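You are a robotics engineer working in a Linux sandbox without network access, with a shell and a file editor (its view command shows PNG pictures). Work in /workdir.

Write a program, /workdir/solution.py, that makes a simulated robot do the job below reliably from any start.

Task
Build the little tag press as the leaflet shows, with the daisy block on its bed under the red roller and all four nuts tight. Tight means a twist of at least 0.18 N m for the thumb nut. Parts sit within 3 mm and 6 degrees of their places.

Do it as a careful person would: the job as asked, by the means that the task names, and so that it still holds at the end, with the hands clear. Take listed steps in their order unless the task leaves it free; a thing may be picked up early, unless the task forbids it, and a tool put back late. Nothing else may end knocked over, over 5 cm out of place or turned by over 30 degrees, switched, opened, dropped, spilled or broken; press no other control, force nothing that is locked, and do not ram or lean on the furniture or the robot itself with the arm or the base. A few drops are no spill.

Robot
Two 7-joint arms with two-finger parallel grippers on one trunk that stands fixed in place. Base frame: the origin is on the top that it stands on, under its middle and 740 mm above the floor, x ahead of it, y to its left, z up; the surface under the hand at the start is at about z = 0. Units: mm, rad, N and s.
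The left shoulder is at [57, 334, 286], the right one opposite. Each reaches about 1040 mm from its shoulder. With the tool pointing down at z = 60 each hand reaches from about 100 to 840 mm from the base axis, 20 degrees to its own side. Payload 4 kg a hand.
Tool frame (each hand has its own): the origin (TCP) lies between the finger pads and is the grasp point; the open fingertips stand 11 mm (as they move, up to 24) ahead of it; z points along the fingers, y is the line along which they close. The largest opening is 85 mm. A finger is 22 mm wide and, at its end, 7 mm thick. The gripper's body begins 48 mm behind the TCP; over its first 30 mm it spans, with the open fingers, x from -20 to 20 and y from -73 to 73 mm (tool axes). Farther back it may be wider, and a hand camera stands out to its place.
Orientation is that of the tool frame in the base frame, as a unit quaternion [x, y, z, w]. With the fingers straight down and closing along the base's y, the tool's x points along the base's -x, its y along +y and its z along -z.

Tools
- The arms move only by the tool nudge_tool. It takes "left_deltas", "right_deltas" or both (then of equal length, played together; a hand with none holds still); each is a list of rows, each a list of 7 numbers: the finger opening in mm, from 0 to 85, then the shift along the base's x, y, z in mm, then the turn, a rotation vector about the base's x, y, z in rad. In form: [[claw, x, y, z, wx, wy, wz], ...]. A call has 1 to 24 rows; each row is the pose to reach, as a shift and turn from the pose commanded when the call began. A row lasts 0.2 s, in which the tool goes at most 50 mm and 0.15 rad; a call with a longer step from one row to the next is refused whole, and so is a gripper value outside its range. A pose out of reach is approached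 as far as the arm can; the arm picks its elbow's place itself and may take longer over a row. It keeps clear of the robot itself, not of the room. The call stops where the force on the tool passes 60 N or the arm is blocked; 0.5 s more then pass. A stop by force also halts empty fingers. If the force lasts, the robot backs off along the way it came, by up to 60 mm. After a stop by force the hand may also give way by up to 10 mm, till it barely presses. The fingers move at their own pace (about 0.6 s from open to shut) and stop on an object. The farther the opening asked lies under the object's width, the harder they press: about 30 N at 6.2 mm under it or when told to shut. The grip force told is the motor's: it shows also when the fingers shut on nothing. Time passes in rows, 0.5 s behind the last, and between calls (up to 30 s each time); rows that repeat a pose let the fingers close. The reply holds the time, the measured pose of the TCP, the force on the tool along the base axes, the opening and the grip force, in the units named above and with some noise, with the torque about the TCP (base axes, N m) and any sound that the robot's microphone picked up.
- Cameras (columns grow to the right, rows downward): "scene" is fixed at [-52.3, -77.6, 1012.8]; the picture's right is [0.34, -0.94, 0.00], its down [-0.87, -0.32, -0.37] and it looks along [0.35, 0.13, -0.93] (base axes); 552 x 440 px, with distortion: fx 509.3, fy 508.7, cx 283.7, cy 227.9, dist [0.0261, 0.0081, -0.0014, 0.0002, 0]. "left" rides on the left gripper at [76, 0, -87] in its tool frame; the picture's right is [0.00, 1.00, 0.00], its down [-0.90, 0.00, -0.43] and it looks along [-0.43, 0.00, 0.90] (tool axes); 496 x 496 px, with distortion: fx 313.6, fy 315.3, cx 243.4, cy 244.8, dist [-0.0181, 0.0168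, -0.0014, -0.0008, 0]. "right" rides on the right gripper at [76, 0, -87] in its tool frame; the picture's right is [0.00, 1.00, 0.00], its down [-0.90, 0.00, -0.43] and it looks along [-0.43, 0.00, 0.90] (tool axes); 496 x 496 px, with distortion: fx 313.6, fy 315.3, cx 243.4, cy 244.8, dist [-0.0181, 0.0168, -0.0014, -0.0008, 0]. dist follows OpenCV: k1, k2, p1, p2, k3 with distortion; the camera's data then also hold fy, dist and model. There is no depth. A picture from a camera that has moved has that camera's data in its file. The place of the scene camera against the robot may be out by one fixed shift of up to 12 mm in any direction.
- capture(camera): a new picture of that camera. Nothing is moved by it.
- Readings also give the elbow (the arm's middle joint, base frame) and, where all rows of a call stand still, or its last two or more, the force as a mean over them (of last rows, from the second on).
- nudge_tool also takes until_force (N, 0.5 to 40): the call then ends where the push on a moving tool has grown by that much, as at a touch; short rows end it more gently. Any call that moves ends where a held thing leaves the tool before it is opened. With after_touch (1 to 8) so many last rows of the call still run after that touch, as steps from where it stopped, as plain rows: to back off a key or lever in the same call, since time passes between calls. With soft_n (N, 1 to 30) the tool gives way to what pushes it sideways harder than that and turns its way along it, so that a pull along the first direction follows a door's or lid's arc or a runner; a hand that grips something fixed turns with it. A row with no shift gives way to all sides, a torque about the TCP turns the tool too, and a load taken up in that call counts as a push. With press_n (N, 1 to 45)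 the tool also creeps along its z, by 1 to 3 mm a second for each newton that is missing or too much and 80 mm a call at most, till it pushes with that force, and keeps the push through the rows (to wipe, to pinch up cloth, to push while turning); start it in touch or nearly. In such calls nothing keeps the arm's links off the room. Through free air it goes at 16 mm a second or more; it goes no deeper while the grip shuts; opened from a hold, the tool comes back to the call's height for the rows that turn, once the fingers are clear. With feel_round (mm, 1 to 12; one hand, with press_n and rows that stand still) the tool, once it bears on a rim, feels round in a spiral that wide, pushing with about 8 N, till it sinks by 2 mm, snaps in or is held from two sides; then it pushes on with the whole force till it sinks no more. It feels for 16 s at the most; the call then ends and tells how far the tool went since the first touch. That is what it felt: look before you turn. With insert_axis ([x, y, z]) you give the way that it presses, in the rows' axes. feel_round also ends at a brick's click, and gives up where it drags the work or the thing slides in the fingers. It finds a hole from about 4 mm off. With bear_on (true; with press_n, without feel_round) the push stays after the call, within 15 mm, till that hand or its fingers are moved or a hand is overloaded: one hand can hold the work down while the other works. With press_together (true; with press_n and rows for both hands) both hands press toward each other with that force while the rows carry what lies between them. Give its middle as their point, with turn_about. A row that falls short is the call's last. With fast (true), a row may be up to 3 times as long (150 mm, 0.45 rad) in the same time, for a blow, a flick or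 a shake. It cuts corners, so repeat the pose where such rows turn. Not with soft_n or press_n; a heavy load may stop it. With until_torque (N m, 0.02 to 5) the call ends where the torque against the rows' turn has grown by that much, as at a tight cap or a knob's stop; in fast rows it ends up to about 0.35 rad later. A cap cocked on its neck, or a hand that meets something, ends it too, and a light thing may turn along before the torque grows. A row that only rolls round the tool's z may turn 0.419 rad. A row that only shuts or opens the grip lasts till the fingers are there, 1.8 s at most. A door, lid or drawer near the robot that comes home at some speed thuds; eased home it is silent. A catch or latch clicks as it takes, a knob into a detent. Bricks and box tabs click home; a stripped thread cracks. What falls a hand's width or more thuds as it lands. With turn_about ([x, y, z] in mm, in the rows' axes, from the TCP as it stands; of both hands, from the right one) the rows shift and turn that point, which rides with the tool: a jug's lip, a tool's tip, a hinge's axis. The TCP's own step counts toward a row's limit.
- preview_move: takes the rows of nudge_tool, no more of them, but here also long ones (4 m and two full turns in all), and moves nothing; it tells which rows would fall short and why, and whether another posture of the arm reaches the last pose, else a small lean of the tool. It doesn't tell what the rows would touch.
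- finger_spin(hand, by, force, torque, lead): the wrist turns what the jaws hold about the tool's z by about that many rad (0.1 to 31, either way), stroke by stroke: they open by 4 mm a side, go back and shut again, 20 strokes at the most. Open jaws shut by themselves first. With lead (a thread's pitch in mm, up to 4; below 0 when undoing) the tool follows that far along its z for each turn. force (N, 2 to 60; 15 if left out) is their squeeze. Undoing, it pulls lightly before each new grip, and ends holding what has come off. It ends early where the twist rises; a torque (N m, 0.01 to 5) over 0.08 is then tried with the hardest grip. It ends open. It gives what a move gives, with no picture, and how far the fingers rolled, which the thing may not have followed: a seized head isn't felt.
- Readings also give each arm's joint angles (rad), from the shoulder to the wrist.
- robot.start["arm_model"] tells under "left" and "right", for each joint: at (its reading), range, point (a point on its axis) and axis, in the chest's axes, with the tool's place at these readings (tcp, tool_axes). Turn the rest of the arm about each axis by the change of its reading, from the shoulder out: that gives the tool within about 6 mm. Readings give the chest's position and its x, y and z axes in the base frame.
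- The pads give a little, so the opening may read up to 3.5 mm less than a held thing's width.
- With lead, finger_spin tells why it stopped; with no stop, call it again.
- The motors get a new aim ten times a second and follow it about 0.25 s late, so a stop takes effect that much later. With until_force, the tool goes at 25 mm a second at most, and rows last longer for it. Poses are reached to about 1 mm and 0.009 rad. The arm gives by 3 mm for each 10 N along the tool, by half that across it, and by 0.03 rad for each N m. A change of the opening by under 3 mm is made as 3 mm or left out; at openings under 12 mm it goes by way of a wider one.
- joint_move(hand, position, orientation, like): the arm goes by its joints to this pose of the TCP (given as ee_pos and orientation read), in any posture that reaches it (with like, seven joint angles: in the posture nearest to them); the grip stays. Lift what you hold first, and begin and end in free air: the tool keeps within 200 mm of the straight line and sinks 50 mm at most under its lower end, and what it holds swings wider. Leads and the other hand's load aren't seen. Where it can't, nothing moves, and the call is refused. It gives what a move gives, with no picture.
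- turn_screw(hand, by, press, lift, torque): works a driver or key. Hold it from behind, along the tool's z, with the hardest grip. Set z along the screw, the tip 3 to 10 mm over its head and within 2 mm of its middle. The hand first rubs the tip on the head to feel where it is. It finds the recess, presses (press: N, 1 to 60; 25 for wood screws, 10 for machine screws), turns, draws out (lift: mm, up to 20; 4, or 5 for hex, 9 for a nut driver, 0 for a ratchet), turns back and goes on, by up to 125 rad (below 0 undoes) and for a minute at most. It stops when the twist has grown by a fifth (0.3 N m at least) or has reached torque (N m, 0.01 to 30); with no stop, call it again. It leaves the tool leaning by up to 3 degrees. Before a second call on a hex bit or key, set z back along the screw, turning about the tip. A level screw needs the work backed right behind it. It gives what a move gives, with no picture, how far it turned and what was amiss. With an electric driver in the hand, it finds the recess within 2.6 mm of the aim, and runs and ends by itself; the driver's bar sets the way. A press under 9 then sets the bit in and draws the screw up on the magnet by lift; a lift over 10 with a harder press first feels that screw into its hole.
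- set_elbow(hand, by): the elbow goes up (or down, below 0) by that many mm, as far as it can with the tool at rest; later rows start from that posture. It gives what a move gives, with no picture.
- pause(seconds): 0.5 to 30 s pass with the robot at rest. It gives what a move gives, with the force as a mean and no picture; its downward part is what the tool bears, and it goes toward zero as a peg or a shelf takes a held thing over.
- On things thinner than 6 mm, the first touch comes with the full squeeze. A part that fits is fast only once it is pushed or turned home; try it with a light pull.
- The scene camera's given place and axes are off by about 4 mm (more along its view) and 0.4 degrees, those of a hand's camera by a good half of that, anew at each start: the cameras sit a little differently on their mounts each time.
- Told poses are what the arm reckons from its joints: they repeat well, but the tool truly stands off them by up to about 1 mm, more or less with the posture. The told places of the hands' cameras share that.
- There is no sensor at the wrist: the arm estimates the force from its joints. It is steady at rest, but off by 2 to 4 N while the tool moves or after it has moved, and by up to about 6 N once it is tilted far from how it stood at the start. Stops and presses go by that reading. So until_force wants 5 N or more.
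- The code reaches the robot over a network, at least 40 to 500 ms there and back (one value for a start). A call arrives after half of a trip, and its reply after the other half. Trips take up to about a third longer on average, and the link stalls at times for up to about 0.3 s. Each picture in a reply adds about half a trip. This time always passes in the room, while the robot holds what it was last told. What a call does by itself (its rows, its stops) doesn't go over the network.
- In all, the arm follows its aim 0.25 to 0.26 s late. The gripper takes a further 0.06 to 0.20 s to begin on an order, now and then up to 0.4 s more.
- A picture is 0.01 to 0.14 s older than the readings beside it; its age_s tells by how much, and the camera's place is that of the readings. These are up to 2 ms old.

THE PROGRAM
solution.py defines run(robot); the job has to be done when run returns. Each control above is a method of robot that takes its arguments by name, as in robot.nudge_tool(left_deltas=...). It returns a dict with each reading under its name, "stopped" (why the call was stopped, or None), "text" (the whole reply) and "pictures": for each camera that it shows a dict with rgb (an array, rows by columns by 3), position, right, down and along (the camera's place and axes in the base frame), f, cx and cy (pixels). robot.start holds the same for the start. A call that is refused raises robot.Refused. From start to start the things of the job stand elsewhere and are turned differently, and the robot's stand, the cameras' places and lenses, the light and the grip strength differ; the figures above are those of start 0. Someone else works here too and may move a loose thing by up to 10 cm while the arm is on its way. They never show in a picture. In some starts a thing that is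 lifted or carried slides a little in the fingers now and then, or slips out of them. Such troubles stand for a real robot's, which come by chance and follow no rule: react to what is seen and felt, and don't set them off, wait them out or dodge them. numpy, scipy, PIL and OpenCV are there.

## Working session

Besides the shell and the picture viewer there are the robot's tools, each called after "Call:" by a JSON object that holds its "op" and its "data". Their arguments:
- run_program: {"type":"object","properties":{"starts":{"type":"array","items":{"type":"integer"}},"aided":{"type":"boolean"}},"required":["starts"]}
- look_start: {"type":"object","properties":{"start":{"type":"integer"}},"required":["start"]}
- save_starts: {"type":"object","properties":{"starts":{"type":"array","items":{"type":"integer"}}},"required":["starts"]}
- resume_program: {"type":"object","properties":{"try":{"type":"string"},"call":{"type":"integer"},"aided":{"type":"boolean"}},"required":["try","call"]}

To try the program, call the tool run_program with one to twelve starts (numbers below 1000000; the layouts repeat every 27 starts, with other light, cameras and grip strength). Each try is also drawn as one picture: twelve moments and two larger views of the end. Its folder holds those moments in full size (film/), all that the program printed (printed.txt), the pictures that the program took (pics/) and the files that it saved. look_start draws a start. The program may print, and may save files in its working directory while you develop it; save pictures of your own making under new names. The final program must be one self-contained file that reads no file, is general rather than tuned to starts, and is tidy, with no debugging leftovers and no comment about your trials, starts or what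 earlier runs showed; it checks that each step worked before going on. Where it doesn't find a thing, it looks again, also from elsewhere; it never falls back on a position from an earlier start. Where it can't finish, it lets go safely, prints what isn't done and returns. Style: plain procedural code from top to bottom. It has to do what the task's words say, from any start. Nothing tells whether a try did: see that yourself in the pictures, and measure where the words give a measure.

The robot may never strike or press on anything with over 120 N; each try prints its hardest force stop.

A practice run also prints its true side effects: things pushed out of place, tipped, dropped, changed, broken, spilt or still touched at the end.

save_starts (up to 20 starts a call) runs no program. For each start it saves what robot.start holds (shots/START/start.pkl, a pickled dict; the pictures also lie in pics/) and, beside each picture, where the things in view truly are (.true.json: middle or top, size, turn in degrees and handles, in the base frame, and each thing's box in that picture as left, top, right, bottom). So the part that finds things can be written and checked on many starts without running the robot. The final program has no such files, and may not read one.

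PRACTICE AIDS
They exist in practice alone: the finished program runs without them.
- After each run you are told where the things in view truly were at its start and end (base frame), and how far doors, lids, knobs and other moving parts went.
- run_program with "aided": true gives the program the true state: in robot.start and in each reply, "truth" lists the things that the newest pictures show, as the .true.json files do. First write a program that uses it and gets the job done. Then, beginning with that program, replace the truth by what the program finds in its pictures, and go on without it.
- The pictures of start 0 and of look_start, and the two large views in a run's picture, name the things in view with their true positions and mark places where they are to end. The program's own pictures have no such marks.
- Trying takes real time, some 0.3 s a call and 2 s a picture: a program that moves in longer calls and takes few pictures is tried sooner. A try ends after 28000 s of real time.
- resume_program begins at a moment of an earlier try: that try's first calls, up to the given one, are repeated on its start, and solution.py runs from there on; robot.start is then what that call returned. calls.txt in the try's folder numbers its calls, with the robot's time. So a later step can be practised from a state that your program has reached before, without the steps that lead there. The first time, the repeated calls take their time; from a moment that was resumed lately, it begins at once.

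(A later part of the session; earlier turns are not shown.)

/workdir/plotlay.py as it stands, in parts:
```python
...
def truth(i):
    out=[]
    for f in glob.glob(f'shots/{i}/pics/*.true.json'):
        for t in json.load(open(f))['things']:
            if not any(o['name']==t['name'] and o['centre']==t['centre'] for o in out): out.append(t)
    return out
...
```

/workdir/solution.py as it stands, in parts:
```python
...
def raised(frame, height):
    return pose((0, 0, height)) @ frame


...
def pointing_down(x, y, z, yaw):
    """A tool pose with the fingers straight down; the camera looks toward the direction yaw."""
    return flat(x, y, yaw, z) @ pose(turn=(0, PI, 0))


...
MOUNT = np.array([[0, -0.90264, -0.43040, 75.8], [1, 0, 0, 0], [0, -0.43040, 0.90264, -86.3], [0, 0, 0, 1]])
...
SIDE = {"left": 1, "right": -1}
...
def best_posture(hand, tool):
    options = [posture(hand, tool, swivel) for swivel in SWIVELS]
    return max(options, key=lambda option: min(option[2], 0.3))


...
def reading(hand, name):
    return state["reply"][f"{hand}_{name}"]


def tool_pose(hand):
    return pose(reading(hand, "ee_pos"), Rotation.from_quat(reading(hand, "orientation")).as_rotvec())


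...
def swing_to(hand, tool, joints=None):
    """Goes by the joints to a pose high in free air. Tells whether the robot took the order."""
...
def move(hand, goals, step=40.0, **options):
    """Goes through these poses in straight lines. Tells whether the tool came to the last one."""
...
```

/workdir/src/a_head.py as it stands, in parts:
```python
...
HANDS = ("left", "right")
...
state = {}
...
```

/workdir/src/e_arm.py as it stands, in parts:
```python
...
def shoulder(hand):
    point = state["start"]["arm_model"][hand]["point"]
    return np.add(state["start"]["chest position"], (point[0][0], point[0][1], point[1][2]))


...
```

View /workdir/v/sv_007_start1.png

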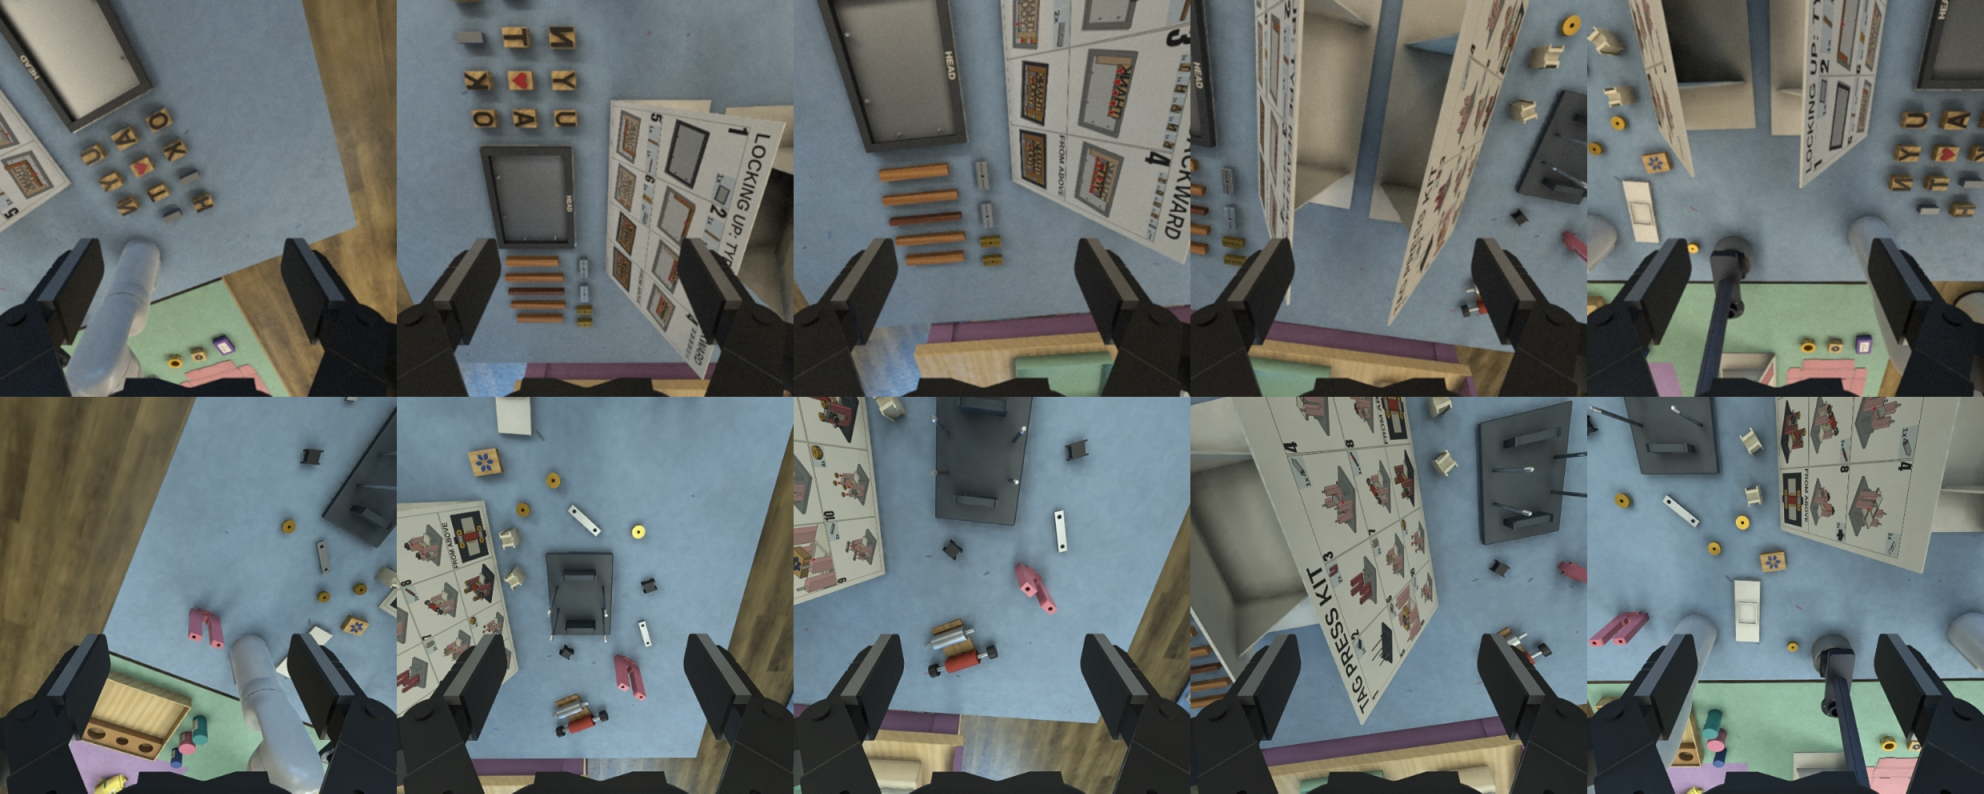

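View /workdir/v/sv_007_start11.png

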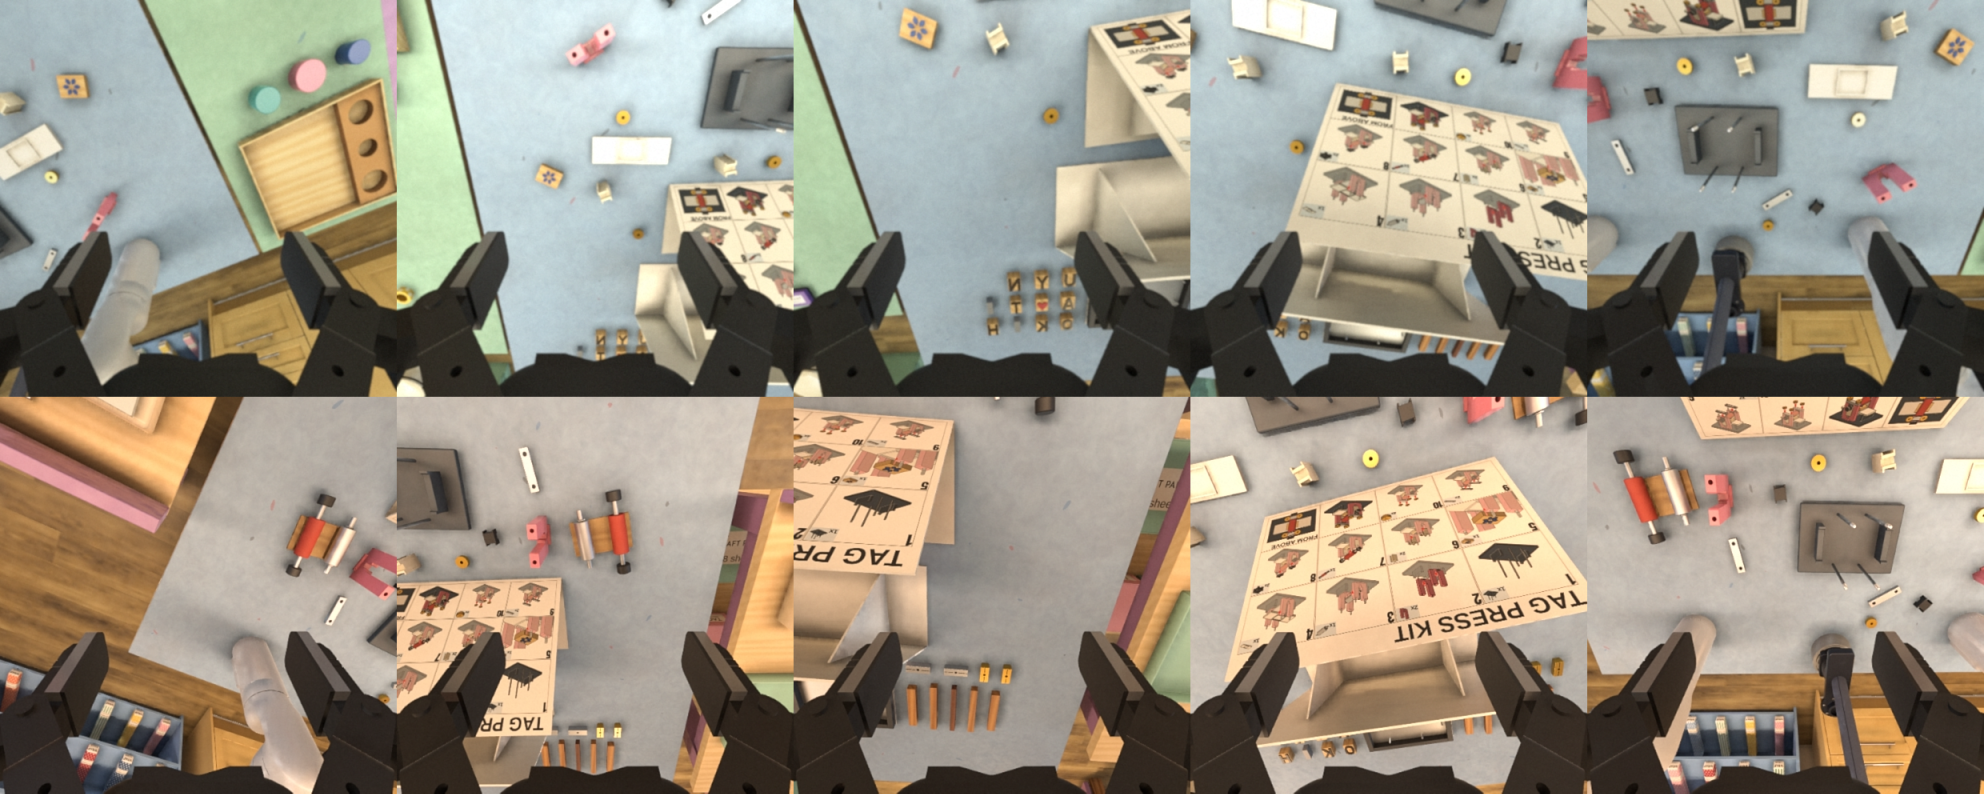

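```bash
cd /workdir; ls -la --time-style=full-iso runs/007_start*/ | head -40; cat > d6.py <<'E'
import pickle,numpy as np
exec(''.join(open(f'src/{n}.py').read() for n in ('a_head','b_shapes','c_camera','e_arm')))
from plotlay import truth
for i in range(27):
    state['start']=pickle.load(open(f'shots/{i}/start.pkl','rb'))
    T=truth(i)
    b=[t for t in T if t['name']=='tag press base'][0]
    sh={h:shoulder(h) for h in HANDS}
    d={h:np.hypot(*(np.array(b['centre'][:2])-sh[h][:2])) for h in HANDS}
    lf=[t for t in T if 'leaflet' in t['name']]
    print(i,len(T),'base',b['centre'][:2],b['yaw'],{h:round(v) for h,v in d.items()},'leaflet',[(t['centre'][:2],t['yaw']) for t in lf], 'sh',sh['left'].round(0))
    for t in T:
        e={h:np.hypot(*(np.array(t['centre'][:2])-sh[h][:2])) for h in HANDS}
        ok=[h for h in HANDS if 240<e[h]<715 and 290<d[h]<660]
        if not ok and 'leaflet' not in t['name'] and t is not b:
            az={h:round(np.degrees(np.arctan2(*(np.array(t['centre'][:2])-sh[h][:2])[::-1]))) for h in HANDS}
            print('     ',t['name'],t['centre'],t['yaw'],{h:round(v) for h,v in e.items()},az)
E
python d6.py
```

```text
runs/007_start1/:
total 9268
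drwxr-xr-x 4 agent agent    4096 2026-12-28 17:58:28.026356796 +0000 .
drwxr-xr-x 9 agent agent    4096 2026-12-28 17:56:20.958356796 +0000 ..
-rw-r--r-- 1 agent agent     504 1970-01-01 00:00:00.000000000 +0000 calls.txt
drwxr-xr-x 2 agent agent    4096 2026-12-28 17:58:28.010356796 +0000 film
-rw-r--r-- 1 agent agent 1281997 1970-01-01 00:00:00.000000000 +0000 film.png
drwxr-xr-x 2 agent agent    4096 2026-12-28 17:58:19.263254686 +0000 pics
-rw-r--r-- 1 agent agent    1230 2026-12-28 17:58:05.366356796 +0000 printed.txt
-rw-r--r-- 1 agent agent   23640 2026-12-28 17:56:20.962241526 +0000 solution.py
-rw-r--r-- 1 agent agent 8158944 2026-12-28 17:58:19.290356796 +0000 survey.pkl

runs/007_start11/:
total 9448
drwxr-xr-x 4 agent agent    4096 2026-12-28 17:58:28.806356796 +0000 .
drwxr-xr-x 9 agent agent    4096 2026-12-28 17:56:20.958356796 +0000 ..
-rw-r--r-- 1 agent agent     504 1970-01-01 00:00:00.000000000 +0000 calls.txt
drwxr-xr-x 2 agent agent    4096 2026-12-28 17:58:28.786356796 +0000 film
-rw-r--r-- 1 agent agent 1465812 1970-01-01 00:00:00.000000000 +0000 film.png
drwxr-xr-x 2 agent agent    4096 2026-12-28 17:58:19.545355879 +0000 pics
-rw-r--r-- 1 agent agent    1230 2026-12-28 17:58:05.206356796 +0000 printed.txt
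-rw-r--r-- 1 agent agent   23640 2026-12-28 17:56:19.825665412 +0000 solution.py
-rw-r--r-- 1 agent agent 8158780 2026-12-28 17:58:19.578356796 +0000 survey.pkl

runs/007_start6/:
total 9340
drwxr-xr-x 4 agent agent    4096 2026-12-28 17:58:38.106356796 +0000 .
drwxr-xr-x 9 agent agent    4096 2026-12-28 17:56:20.958356796 +0000 ..
-rw-r--r-- 1 agent agent     504 1970-01-01 00:00:00.000000000 +0000 calls.txt
drwxr-xr-x 2 agent agent    4096 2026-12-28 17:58:38.086356796 +0000 film
-rw-r--r-- 1 agent agent 1352985 1970-01-01 00:00:00.000000000 +0000 film.png
drwxr-xr-x 2 agent agent    4096 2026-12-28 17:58:28.735881744 +0000 pics
-rw-r--r-- 1 agent agent    1232 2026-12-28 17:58:15.282356796 +0000 printed.txt
-rw-r--r-- 1 agent agent   23640 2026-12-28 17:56:19.725132052 +0000 solution.py
-rw-r--r-- 1 agent agent 8158942 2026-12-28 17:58:28.758356796 +0000 survey.pkl
0 16 base [347.0, 102.0] 113.0 {'left': 367, 'right': 519} leaflet [] sh [ 60. 330. 286.]
      steel roller [273.0, 428.0, 21.0] -89.0 {'left': 235, 'right': 787} {'left': 25, 'right': 74}
1 16 base [505.0, 305.0] 180.0 {'left': 446, 'right': 775} leaflet [] sh [ 60. 330. 286.]
      side frame [101.0, 477.0, 50.0] -86.0 {'left': 153, 'right': 808} {'left': 74, 'right': 87}
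      steel roller [850.0, 269.0, 21.0] -152.0 {'left': 792, 'right': 991} {'left': -4, 'right': 37}
      rubber roller [910.0, 301.0, 22.0] -152.0 {'left': 850, 'right': 1059} {'left': -2, 'right': 37}
      press bed [115.0, 204.0, 7.0] 176.0 {'left': 138, 'right': 537} {'left': -66, 'right': 84}
      thumb nut [268.0, 260.0, 8.0] -99.0 {'left': 219, 'right': 625} {'left': -19, 'right': 71}
      thumb nut [20.0, 98.0, 8.0] -105.0 {'left': 236, 'right': 430} {'left': -100, 'right': 95}
2 16 base [256.0, 528.0] 168.0 {'left': 279, 'right': 880} leaflet [] sh [ 60. 330. 286.]
      side frame [805.0, 97.0, 50.0] 14.0 {'left': 781, 'right': 859} {'left': -17, 'right': 30}
      bearing block [740.0, 446.0, 25.0] 73.0 {'left': 690, 'right': 1032} {'left': 10, 'right': 49}
      pressure block [591.0, 469.0, 9.0] -70.0 {'left': 549, 'right': 959} {'left': 15, 'right': 56}
      bridge bar [532.0, 459.0, 5.0] 96.0 {'left': 490, 'right': 920} {'left': 15, 'right': 59}
      side frame [332.0, 213.0, 50.0] -139.0 {'left': 296, 'right': 607} {'left': -23, 'right': 63}
      bearing block [475.0, 248.0, 25.0] -109.0 {'left': 423, 'right': 712} {'left': -11, 'right': 54}
      bridge bar [104.0, 237.0, 5.0] -158.0 {'left': 103, 'right': 569} {'left': -65, 'right': 86}
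      steel roller [731.0, 269.0, 21.0] 155.0 {'left': 674, 'right': 900} {'left': -5, 'right': 42}
      rubber roller [793.0, 240.0, 22.0] 155.0 {'left': 739, 'right': 929} {'left': -7, 'right': 38}
      press bed [210.0, 354.0, 7.0] 165.0 {'left': 152, 'right': 700} {'left': 9, 'right': 78}
      daisy relief block [23.0, 244.0, 9.0] -93.0 {'left': 94, 'right': 575} {'left': -113, 'right': 94}
      thumb nut [558.0, 313.0, 8.0] 87.0 {'left': 498, 'right': 813} {'left': -2, 'right': 52}
      thumb nut [535.0, 245.0, 8.0] -23.0 {'left': 483, 'right': 746} {'left': -10, 'right': 50}
      thumb nut [216.0, 122.0, 8.0] -106.0 {'left': 260, 'right': 478} {'left': -53, 'right': 71}
      thumb nut [410.0, 363.0, 8.0] 0.0 {'left': 352, 'right': 776} {'left': 5, 'right': 63}
3 16 base [302.0, 19.0] -86.0 {'left': 394, 'right': 425} leaflet [] sh [ 60. 330. 286.]
      rubber roller [247.0, 397.0, 22.0] -125.0 {'left': 199, 'right': 751} {'left': 20, 'right': 76}
      daisy relief block [170.0, -425.0, 9.0] 71.0 {'left': 763, 'right': 145} {'left': -82, 'right': -41}
4 16 base [215.0, 68.0] -1.0 {'left': 305, 'right': 427} leaflet [] sh [ 60. 330. 286.]
5 16 base [264.0, 83.0] 88.0 {'left': 320, 'right': 461} leaflet [] sh [ 60. 330. 286.]
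      side frame [225.0, -383.0, 50.0] 135.0 {'left': 732, 'right': 173} {'left': -77, 'right': -18}
6 16 base [234.0, -223.0] -24.0 {'left': 580, 'right': 204} leaflet [] sh [ 60. 330. 286.]
      side frame [-4.0, 118.0, 50.0] -10.0 {'left': 221, 'right': 453} {'left': -107, 'right': 98}
      pressure block [120.0, 189.0, 9.0] -28.0 {'left': 153, 'right': 522} {'left': -67, 'right': 83}
      side frame [544.0, -453.0, 50.0] 60.0 {'left': 921, 'right': 500} {'left': -58, 'right': -14}
      bearing block [648.0, -229.0, 25.0] -76.0 {'left': 811, 'right': 597} {'left': -44, 'right': 10}
      bridge bar [450.0, -335.0, 5.0] 134.0 {'left': 771, 'right': 390} {'left': -60, 'right': -1}
      press bed [557.0, -211.0, 7.0] 55.0 {'left': 735, 'right': 511} {'left': -47, 'right': 13}
      thumb nut [688.0, -196.0, 8.0] -178.0 {'left': 819, 'right': 642} {'left': -40, 'right': 12}
      thumb nut [710.0, -427.0, 8.0] -111.0 {'left': 998, 'right': 657} {'left': -49, 'right': -8}
      thumb nut [435.0, -388.0, 8.0] -20.0 {'left': 810, 'right': 380} {'left': -62, 'right': -9}
7 16 base [309.0, 67.0] 1.0 {'left': 362, 'right': 469} leaflet [] sh [ 60. 330. 286.]
      daisy relief block [200.0, -454.0, 9.0] -65.0 {'left': 796, 'right': 187} {'left': -80, 'right': -42}
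8 16 base [295.0, 84.0] -4.0 {'left': 340, 'right': 476} leaflet [] sh [ 60. 330. 286.]
9 16 base [308.0, -100.0] 136.0 {'left': 496, 'right': 338} leaflet [] sh [ 60. 330. 286.]
      pressure block [259.0, -357.0, 9.0] -66.0 {'left': 715, 'right': 201} {'left': -74, 'right': -8}
      daisy relief block [739.0, -84.0, 9.0] 87.0 {'left': 795, 'right': 722} {'left': -31, 'right': 20}
10 16 base [313.0, 88.0] -95.0 {'left': 350, 'right': 489} leaflet [] sh [ 60. 330. 286.]
11 16 base [282.0, -12.0] -91.0 {'left': 408, 'right': 388} leaflet [([562.0, 54.0], -88.0)] sh [ 60. 330. 286.]
12 16 base [285.0, -87.0] -93.0 {'left': 474, 'right': 331} leaflet [] sh [ 60. 330. 286.]
      press bed [228.0, -414.0, 7.0] 168.0 {'left': 763, 'right': 188} {'left': -77, 'right': -27}
13 16 base [295.0, 55.0] -90.0 {'left': 362, 'right': 451} leaflet [] sh [ 60. 330. 286.]
14 16 base [188.0, -46.0] -161.0 {'left': 397, 'right': 311} leaflet [] sh [ 60. 330. 286.]
15 16 base [492.0, 186.0] -178.0 {'left': 456, 'right': 673} leaflet [] sh [ 60. 330. 286.]
      side frame [909.0, 203.0, 50.0] 137.0 {'left': 859, 'right': 1003} {'left': -8, 'right': 32}
      side frame [143.0, 394.0, 50.0] -84.0 {'left': 105, 'right': 729} {'left': 38, 'right': 83}
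      bearing block [235.0, 342.0, 25.0] -30.0 {'left': 176, 'right': 695} {'left': 4, 'right': 75}
      rubber roller [756.0, 153.0, 22.0] 152.0 {'left': 718, 'right': 847} {'left': -14, 'right': 35}
      press bed [201.0, 171.0, 7.0] -77.0 {'left': 213, 'right': 521} {'left': -48, 'right': 74}
      daisy relief block [27.0, 160.0, 9.0] -103.0 {'left': 173, 'right': 491} {'left': -101, 'right': 94}
      thumb nut [134.0, 313.0, 8.0] 81.0 {'left': 76, 'right': 647} {'left': -13, 'right': 83}
16 16 base [299.0, 87.0] -161.0 {'left': 341, 'right': 481} leaflet [] sh [ 60. 330. 286.]
      bridge bar [179.0, -390.0, 5.0] 141.0 {'left': 730, 'right': 133} {'left': -81, 'right': -27}
      rubber roller [276.0, 418.0, 22.0] -89.0 {'left': 233, 'right': 779} {'left': 22, 'right': 74}
17 16 base [222.0, -18.0] 9.0 {'left': 384, 'right': 351} leaflet [] sh [ 60. 330. 286.]
      pressure block [201.0, -438.0, 9.0] 96.0 {'left': 781, 'right': 177} {'left': -80, 'right': -37}
18 16 base [299.0, -22.0] 26.0 {'left': 425, 'right': 390} leaflet [] sh [ 60. 330. 286.]
      side frame [192.0, -452.0, 50.0] 70.0 {'left': 793, 'right': 180} {'left': -80, 'right': -43}
19 16 base [341.0, 90.0] -104.0 {'left': 369, 'right': 506} leaflet [] sh [ 60. 330. 286.]
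      steel roller [278.0, 353.0, 21.0] -64.0 {'left': 219, 'right': 717} {'left': 6, 'right': 72}
      rubber roller [248.0, 414.0, 22.0] -64.0 {'left': 206, 'right': 768} {'left': 24, 'right': 76}
      press bed [268.0, -385.0, 7.0] -94.0 {'left': 744, 'right': 215} {'left': -74, 'right': -15}
20 16 base [353.0, 64.0] -105.0 {'left': 396, 'right': 491} leaflet [] sh [ 60. 330. 286.]
21 16 base [263.0, -169.0] -48.0 {'left': 539, 'right': 259} leaflet [] sh [ 60. 330. 286.]
      side frame [615.0, -468.0, 50.0] -39.0 {'left': 972, 'right': 572} {'left': -55, 'right': -14}
      bridge bar [645.0, -189.0, 5.0] -165.0 {'left': 782, 'right': 602} {'left': -42, 'right': 14}
      steel roller [145.0, 128.0, 21.0] -40.0 {'left': 219, 'right': 466} {'left': -67, 'right': 79}
      rubber roller [94.0, 172.0, 22.0] -40.0 {'left': 162, 'right': 503} {'left': -78, 'right': 86}
      press bed [493.0, -327.0, 7.0] -26.0 {'left': 787, 'right': 433} {'left': -57, 'right': 0}
      daisy relief block [291.0, -369.0, 9.0] 97.0 {'left': 736, 'right': 234} {'left': -72, 'right': -10}
      thumb nut [321.0, -437.0, 8.0] 125.0 {'left': 810, 'right': 282} {'left': -71, 'right': -22}
22 16 base [510.0, 373.0] -103.0 {'left': 452, 'right': 835} leaflet [] sh [ 60. 330. 286.]
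      steel roller [802.0, 397.0, 21.0] 147.0 {'left': 745, 'right': 1039} {'left': 5, 'right': 44}
      rubber roller [859.0, 360.0, 22.0] 147.0 {'left': 800, 'right': 1056} {'left': 2, 'right': 41}
      press bed [100.0, 535.0, 7.0] -62.0 {'left': 209, 'right': 866} {'left': 79, 'right': 87}
      daisy relief block [221.0, 164.0, 9.0] -51.0 {'left': 231, 'right': 520} {'left': -46, 'right': 72}
      thumb nut [234.0, 253.0, 8.0] -79.0 {'left': 190, 'right': 608} {'left': -24, 'right': 73}
23 16 base [357.0, 95.0] 90.0 {'left': 379, 'right': 518} leaflet [] sh [ 60. 330. 286.]
24 16 base [277.0, -167.0] -97.0 {'left': 543, 'right': 271} leaflet [] sh [ 60. 330. 286.]
      side frame [551.0, -624.0, 50.0] -103.0 {'left': 1073, 'right': 572} {'left': -63, 'right': -31}
      bearing block [255.0, -529.0, 25.0] -177.0 {'left': 881, 'right': 279} {'left': -77, 'right': -46}
      bridge bar [260.0, -383.0, 5.0] 77.0 {'left': 741, 'right': 207} {'left': -74, 'right': -15}
      press bed [402.0, -599.0, 7.0] -11.0 {'left': 990, 'right': 435} {'left': -70, 'right': -38}
      daisy relief block [136.0, -603.0, 9.0] -117.0 {'left': 936, 'right': 284} {'left': -85, 'right': -74}
      thumb nut [188.0, -414.0, 8.0] 132.0 {'left': 755, 'right': 153} {'left': -80, 'right': -33}
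      thumb nut [360.0, -423.0, 8.0] 19.0 {'left': 811, 'right': 314} {'left': -68, 'right': -17}
      thumb nut [306.0, -508.0, 8.0] -98.0 {'left': 874, 'right': 304} {'left': -74, 'right': -36}
25 16 base [295.0, -99.0] 38.0 {'left': 489, 'right': 330} leaflet [] sh [ 60. 330. 286.]
      bridge bar [237.0, -418.0, 5.0] -73.0 {'left': 769, 'right': 198} {'left': -77, 'right': -26}
      thumb nut [272.0, -361.0, 8.0] 117.0 {'left': 723, 'right': 214} {'left': -73, 'right': -8}
26 16 base [222.0, -13.0] -2.0 {'left': 379, 'right': 356} leaflet [] sh [ 60. 330. 286.]
```

```bash
cd /workdir; cat > ex2.py <<'E'
import pickle,time
def run(robot):
    state.update(robot=robot,start=robot.start,reply=robot.start,claw={h:85. for h in HANDS},mount={h:MOUNT for h in HANDS})
    out=[];T=list(robot.start['truth'])
    def park(h): return swing_to(h,pointing_down(250,SIDE[h]*600,430,SIDE[h]*3.6))
    for h in HANDS: move(h,[raised(tool_pose(h),400-tool_pose(h)[2,3])])
    print(park('left'))
    for h in ('right','left'):
        s=SIDE[h]
        for x,y,z,yaw in [(330,120,430,3.14),(520,60,400,-0.2),(600,330,380,0.1),(330,400,430,0.2),(250,600,430,3.6)][::1]:
            t=pointing_down(x,s*y,z,s*yaw);t0=time.time()
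            ok=swing_to(h,t)
            print(h,x,y,ok,best_posture(h,t)[0].round(2),reading(h,'joint angles'),state['reply']['t'],round(time.time()-t0,1))
            r=robot.capture(camera=h)
            out.append(dict(hand=h,pic=r['pictures'][h],reply={k:v for k,v in state['reply'].items() if k not in('pictures','truth')},truth=r['truth']))
    r=robot.capture(camera='scene')
    pickle.dump(dict(views=out,scene=r['pictures']['scene'],truth=T+r['truth']),open('survey.pkl','wb'))
E
cat src/[a-e]_*.py ex2.py > solution.py
```

```text
(no output)
```

Call:
{"op": "run_program", "data": {"starts": [0,1,2,3,4,5,6,7,8,9,10,11], "aided": true}}

```text
start 0: the program ran to its end; ended at 80 s after 24 calls; force stops 0; side effects: none; picture: runs/008_start0/film.png
truly, at the start (base frame, mm): tag press base middle [347.0, 102.0, 69.0], turned 113.0 degrees; side frame middle [350.0, 307.0, 50.0], turned -23.0 degrees; bearing block middle [198.0, 91.0, 25.0], turned -158.0 degrees; pressure block middle [186.0, 169.0, 9.0], turned -26.0 degrees; bridge bar middle [257.0, 292.0, 5.0], turned 86.0 degrees; side frame middle [133.0, -73.0, 50.0], turned 35.0 degrees; bearing block middle [427.0, -102.0, 25.0], turned -63.0 degrees; pressure block middle [266.0, -298.0, 9.0], turned 25.0 degrees; bridge bar middle [138.0, -207.0, 5.0], turned 72.0 degrees; steel roller middle [273.0, 428.0, 21.0], turned -89.0 degrees; rubber roller middle [272.0, 496.0, 22.0], turned -89.0 degrees; press bed middle [344.0, -180.0, 7.0], turned -83.0 degrees; daisy relief block middle [566.0, -200.0, 9.0], turned 84.0 degrees; thumb nut middle [240.0, -84.0, 8.0], turned 52.0 degrees; thumb nut middle [146.0, -2.0, 8.0], turned -93.0 degrees; thumb nut middle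 [151.0, -298.0, 8.0], turned -28.0 degrees
truly, at the end (base frame, mm): tag press base middle [347.0, 102.0, 69.0], turned 113.0 degrees; side frame middle [350.0, 307.0, 50.0], turned -23.0 degrees; bearing block middle [198.0, 91.0, 25.0], turned -158.0 degrees; pressure block middle [186.0, 169.0, 9.0], turned -26.0 degrees; bridge bar middle [257.0, 292.0, 5.0], turned 86.0 degrees; side frame middle [133.0, -73.0, 50.0], turned 35.0 degrees; bearing block middle [427.0, -102.0, 25.0], turned -63.0 degrees; pressure block middle [266.0, -298.0, 9.0], turned 25.0 degrees; bridge bar middle [138.0, -207.0, 5.0], turned 72.0 degrees; steel roller middle [273.0, 428.0, 21.0], turned -89.0 degrees; rubber roller middle [272.0, 496.0, 22.0], turned -89.0 degrees; press bed middle [344.0, -180.0, 7.0], turned -83.0 degrees; daisy relief block middle [566.0, -200.0, 9.0], turned 84.0 degrees; thumb nut middle [240.0, -84.0, 8.0], turned 52.0 degrees; thumb nut middle [146.0, -2.0, 8.0], turned -93.0 degrees; thumb nut middle [151.0, -298.0, 8.0], turned -28.0 degrees
True
right 330 120 True [-0.43  0.21 -1.38  1.39  0.21  1.71 -0.91] [-0.323, 0.223, -1.253, 1.367, 0.215, 1.702, -0.892] 21.0 9.6
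right 520 60 True [ 0.53  0.57 -0.    0.78  0.    1.79  2.81] [0.492, 0.572, -0.082, 0.777, 0.04, 1.792, 2.787] 32.5 12.4
right 600 330 True [-0.36  0.69 -0.95  0.83  0.56  1.82  2.73] [-0.332, 0.705, -0.916, 0.803, 0.56, 1.82, 2.742] 35.6 3.0
right 330 400 True [-1.72  0.39 -2.06  1.54  0.35  1.78  2.65] [-1.604, 0.436, -1.979, 1.52, 0.412, 1.784, 2.623] 39.7 4.3
right 250 600 True [-2.18  0.2  -1.51  1.42  0.21  1.7   0.24] [-2.08, 0.279, -1.487, 1.396, 0.279, 1.716, 0.18] 47.6 8.4
left 330 120 True [-0.43  0.21 -1.38  1.39  0.21  1.71 -0.91] [-0.323, 0.237, -1.278, 1.363, 0.232, 1.709, -0.911] 53.0 6.5
left 520 60 True [0.53 0.57 0.   0.78 0.   1.79 2.81] [0.51, 0.569, -0.045, 0.78, 0.023, 1.791, 2.8] 64.5 11.6
left 600 330 True [-0.36  0.69 -0.95  0.83  0.56  1.82  2.73] [-0.333, 0.702, -0.913, 0.81, 0.557, 1.815, 2.745] 67.6 3.2
left 330 400 True [-1.72  0.39 -2.06  1.54  0.35  1.78  2.65] [-1.613, 0.433, -1.983, 1.52, 0.407, 1.78, 2.63] 71.7 4.0
left 250 600 True [-2.18  0.2  -1.51  1.42  0.2   1.7   0.24] [-2.079, 0.274, -1.485, 1.396, 0.281, 1.716, 0.183] 79.6 8.1

start 1: the program ran to its end; ended at 79 s after 24 calls; force stops 0; side effects: none; picture: runs/008_start1/film.png
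truly, at the start (base frame, mm): tag press base middle [505.0, 305.0, 69.0], turned 180.0 degrees; side frame middle [701.0, 421.0, 50.0], turned 54.0 degrees; bearing block middle [451.0, 171.0, 25.0], turned 32.0 degrees; pressure block middle [660.0, 267.0, 9.0], turned -127.0 degrees; bridge bar middle [608.0, 460.0, 5.0], turned 19.0 degrees; side frame middle [101.0, 477.0, 50.0], turned -86.0 degrees; bearing block middle [369.0, 172.0, 25.0], turned 9.0 degrees; pressure block middle [479.0, 456.0, 9.0], turned -69.0 degrees; bridge bar middle [340.0, 317.0, 5.0], turned -132.0 degrees; steel roller middle [850.0, 269.0, 21.0], turned -152.0 degrees; rubber roller middle [910.0, 301.0, 22.0], turned -152.0 degrees; press bed middle [115.0, 204.0, 7.0], turned 176.0 degrees; daisy relief block middle [239.0, 141.0, 9.0], turned -82.0 degrees; thumb nut middle [361.0, 423.0, 8.0], turned -97.0 degrees; thumb nut middle [268.0, 260.0, 8.0], turned -99.0 degrees; thumb nut middle [20.0, 98.0, 8.0], turned -105.0 degrees
truly, at the end (base frame, mm): tag press base middle [505.0, 305.0, 69.0], turned 180.0 degrees; side frame middle [701.0, 421.0, 50.0], turned 54.0 degrees; bearing block middle [451.0, 171.0, 25.0], turned 32.0 degrees; pressure block middle [660.0, 267.0, 9.0], turned -127.0 degrees; bridge bar middle [608.0, 460.0, 5.0], turned 19.0 degrees; side frame middle [101.0, 477.0, 50.0], turned -86.0 degrees; bearing block middle [369.0, 172.0, 25.0], turned 9.0 degrees; pressure block middle [479.0, 456.0, 9.0], turned -69.0 degrees; bridge bar middle [340.0, 317.0, 5.0], turned -132.0 degrees; steel roller middle [850.0, 269.0, 21.0], turned -152.0 degrees; rubber roller middle [910.0, 301.0, 22.0], turned -152.0 degrees; press bed middle [115.0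, 204.0, 7.0], turned 176.0 degrees; daisy relief block middle [239.0, 141.0, 9.0], turned -82.0 degrees; thumb nut middle [361.0, 423.0, 8.0], turned -97.0 degrees; thumb nut middle [268.0, 260.0, 8.0], turned -99.0 degrees; thumb nut middle [20.0, 98.0, 8.0], turned -105.0 degrees
True
right 330 120 True [-0.43  0.21 -1.38  1.39  0.21  1.71 -0.91] [-0.325, 0.229, -1.264, 1.367, 0.222, 1.702, -0.897] 20.6 10.6
right 520 60 True [ 0.53  0.57 -0.    0.78  0.    1.79  2.81] [0.497, 0.574, -0.075, 0.773, 0.044, 1.796, 2.789] 32.1 11.4
right 600 330 True [-0.36  0.69 -0.95  0.83  0.56  1.82  2.73] [-0.33, 0.705, -0.913, 0.805, 0.557, 1.819, 2.745] 35.2 3.2
right 330 400 True [-1.72  0.39 -2.06  1.54  0.35  1.78  2.65] [-1.613, 0.431, -1.974, 1.517, 0.401, 1.782, 2.632] 39.3 4.5
right 250 600 True [-2.18  0.2  -1.51  1.42  0.21  1.7   0.24] [-2.075, 0.274, -1.473, 1.393, 0.274, 1.719, 0.192] 47.2 8.0
left 330 120 True [-0.43  0.21 -1.38  1.39  0.21  1.71 -0.91] [-0.33, 0.234, -1.276, 1.365, 0.229, 1.707, -0.911] 52.5 6.3
left 520 60 True [ 0.53  0.57 -0.    0.78  0.    1.79  2.81] [0.51, 0.569, -0.037, 0.78, 0.016, 1.792, 2.801] 64.0 11.1
left 600 330 True [-0.36  0.69 -0.95  0.83  0.56  1.82  2.73] [-0.333, 0.703, -0.918, 0.808, 0.559, 1.817, 2.742] 67.0 3.3
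left 330 400 True [-1.72  0.39 -2.06  1.54  0.35  1.78  2.65] [-1.607, 0.433, -1.976, 1.518, 0.407, 1.784, 2.627] 71.1 4.4
left 250 600 True [-2.18  0.2  -1.51  1.42  0.2   1.7   0.24] [-2.082, 0.276, -1.48, 1.396, 0.272, 1.716, 0.187] 79.1 7.6

start 2: the program ran to its end; ended at 81 s after 24 calls; force stops 0; side effects: none; picture: runs/008_start2/film.png
truly, at the start (base frame, mm): tag press base middle [256.0, 528.0, 69.0], turned 168.0 degrees; side frame middle [805.0, 97.0, 50.0], turned 14.0 degrees; bearing block middle [740.0, 446.0, 25.0], turned 73.0 degrees; pressure block middle [591.0, 469.0, 9.0], turned -70.0 degrees; bridge bar middle [532.0, 459.0, 5.0], turned 96.0 degrees; side frame middle [332.0, 213.0, 50.0], turned -139.0 degrees; bearing block middle [475.0, 248.0, 25.0], turned -109.0 degrees; bridge bar middle [104.0, 237.0, 5.0], turned -158.0 degrees; steel roller middle [731.0, 269.0, 21.0], turned 155.0 degrees; rubber roller middle [793.0, 240.0, 22.0], turned 155.0 degrees; press bed middle [210.0, 354.0, 7.0], turned 165.0 degrees; daisy relief block middle [23.0, 244.0, 9.0], turned -93.0 degrees; thumb nut middle [558.0, 313.0, 8.0], turned 87.0 degrees; thumb nut middle [535.0, 245.0, 8.0], turned -23.0 degrees; thumb nut middle [216.0, 122.0, 8.0], turned -106.0 degrees; thumb nut middle [410.0, 363.0, 8.0], turned 0.0 degrees
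truly, at the end (base frame, mm): tag press base middle [256.0, 528.0, 69.0], turned 168.0 degrees; side frame middle [805.0, 97.0, 50.0], turned 14.0 degrees; bearing block middle [740.0, 446.0, 25.0], turned 73.0 degrees; pressure block middle [591.0, 469.0, 9.0], turned -70.0 degrees; bridge bar middle [532.0, 459.0, 5.0], turned 96.0 degrees; side frame middle [332.0, 213.0, 50.0], turned -139.0 degrees; bearing block middle [475.0, 248.0, 25.0], turned -109.0 degrees; pressure block middle [108.0, 117.0, 9.0], turned -40.0 degrees; bridge bar middle [104.0, 237.0, 5.0], turned -158.0 degrees; steel roller middle [731.0, 269.0, 21.0], turned 155.0 degrees; rubber roller middle [793.0, 240.0, 22.0], turned 155.0 degrees; press bed middle [210.0, 354.0, 7.0], turned 165.0 degrees; daisy relief block middle [23.0, 244.0, 9.0], turned -93.0 degrees; thumb nut middle [558.0, 313.0, 8.0], turned 87.0 degrees; thumb nut middle [535.0, 245.0, 8.0], turned -23.0 degrees; thumb nut middle [216.0, 122.0, 8.0], turned -106.0 degrees
True
right 330 120 True [-0.43  0.21 -1.38  1.39  0.21  1.71 -0.91] [-0.326, 0.227, -1.26, 1.368, 0.216, 1.698, -0.899] 21.1 10.5
right 520 60 True [ 0.53  0.57  0.    0.78 -0.    1.79  2.81] [0.508, 0.567, -0.049, 0.785, 0.03, 1.787, 2.794] 32.7 13.2
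right 600 330 True [-0.36  0.69 -0.95  0.83  0.56  1.82  2.73] [-0.33, 0.703, -0.913, 0.806, 0.559, 1.817, 2.742] 36.1 3.9
right 330 400 True [-1.72  0.39 -2.06  1.54  0.35  1.78  2.65] [-1.614, 0.433, -1.979, 1.52, 0.405, 1.778, 2.632] 40.3 4.3
right 250 600 True [-2.18  0.2  -1.51  1.42  0.21  1.7   0.24] [-2.075, 0.278, -1.48, 1.395, 0.278, 1.717, 0.185] 48.3 7.1
left 330 120 True [-0.43  0.21 -1.38  1.39  0.21  1.71 -0.91] [-0.328, 0.229, -1.267, 1.368, 0.222, 1.702, -0.899] 53.6 5.0
left 520 60 True [ 0.53  0.57  0.    0.78 -0.    1.79  2.81] [0.511, 0.572, -0.044, 0.777, 0.026, 1.792, 2.798] 65.2 10.3
left 600 330 True [-0.36  0.69 -0.95  0.83  0.56  1.82  2.73] [-0.335, 0.703, -0.916, 0.808, 0.555, 1.813, 2.747] 68.4 2.9
left 330 400 True [-1.72  0.39 -2.06  1.54  0.35  1.78  2.65] [-1.611, 0.431, -1.972, 1.518, 0.403, 1.78, 2.634] 72.6 4.0
left 250 600 True [-2.18  0.2  -1.51  1.42  0.21  1.7   0.24] [-2.082, 0.278, -1.487, 1.396, 0.279, 1.716, 0.185] 80.6 7.7

start 3: the program ran to its end; ended at 81 s after 24 calls; force stops 0; side effects: none; picture: runs/008_start3/film.png
truly, at the start (base frame, mm): tag press base middle [302.0, 19.0, 69.0], turned -86.0 degrees; side frame middle [439.0, 342.0, 50.0], turned 173.0 degrees; bearing block middle [361.0, 195.0, 25.0], turned -18.0 degrees; pressure block middle [258.0, 240.0, 9.0], turned -166.0 degrees; bridge bar middle [166.0, 100.0, 5.0], turned 142.0 degrees; side frame middle [615.0, -259.0, 50.0], turned -172.0 degrees; bearing block middle [264.0, -172.0, 25.0], turned 58.0 degrees; pressure block middle [187.0, -216.0, 9.0], turned -147.0 degrees; bridge bar middle [427.0, 50.0, 5.0], turned -109.0 degrees; steel roller middle [207.0, 342.0, 21.0], turned -125.0 degrees; rubber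 roller middle [247.0, 397.0, 22.0], turned -125.0 degrees; press bed middle [370.0, -374.0, 7.0], turned -83.0 degrees; daisy relief block middle [170.0, -425.0, 9.0], turned 71.0 degrees; thumb nut middle [130.0, -36.0, 8.0], turned -145.0 degrees; thumb nut middle [551.0, -328.0, 8.0], turned -152.0 degrees; thumb nut middle [352.0, -206.0, 8.0], turned -130.0 degrees
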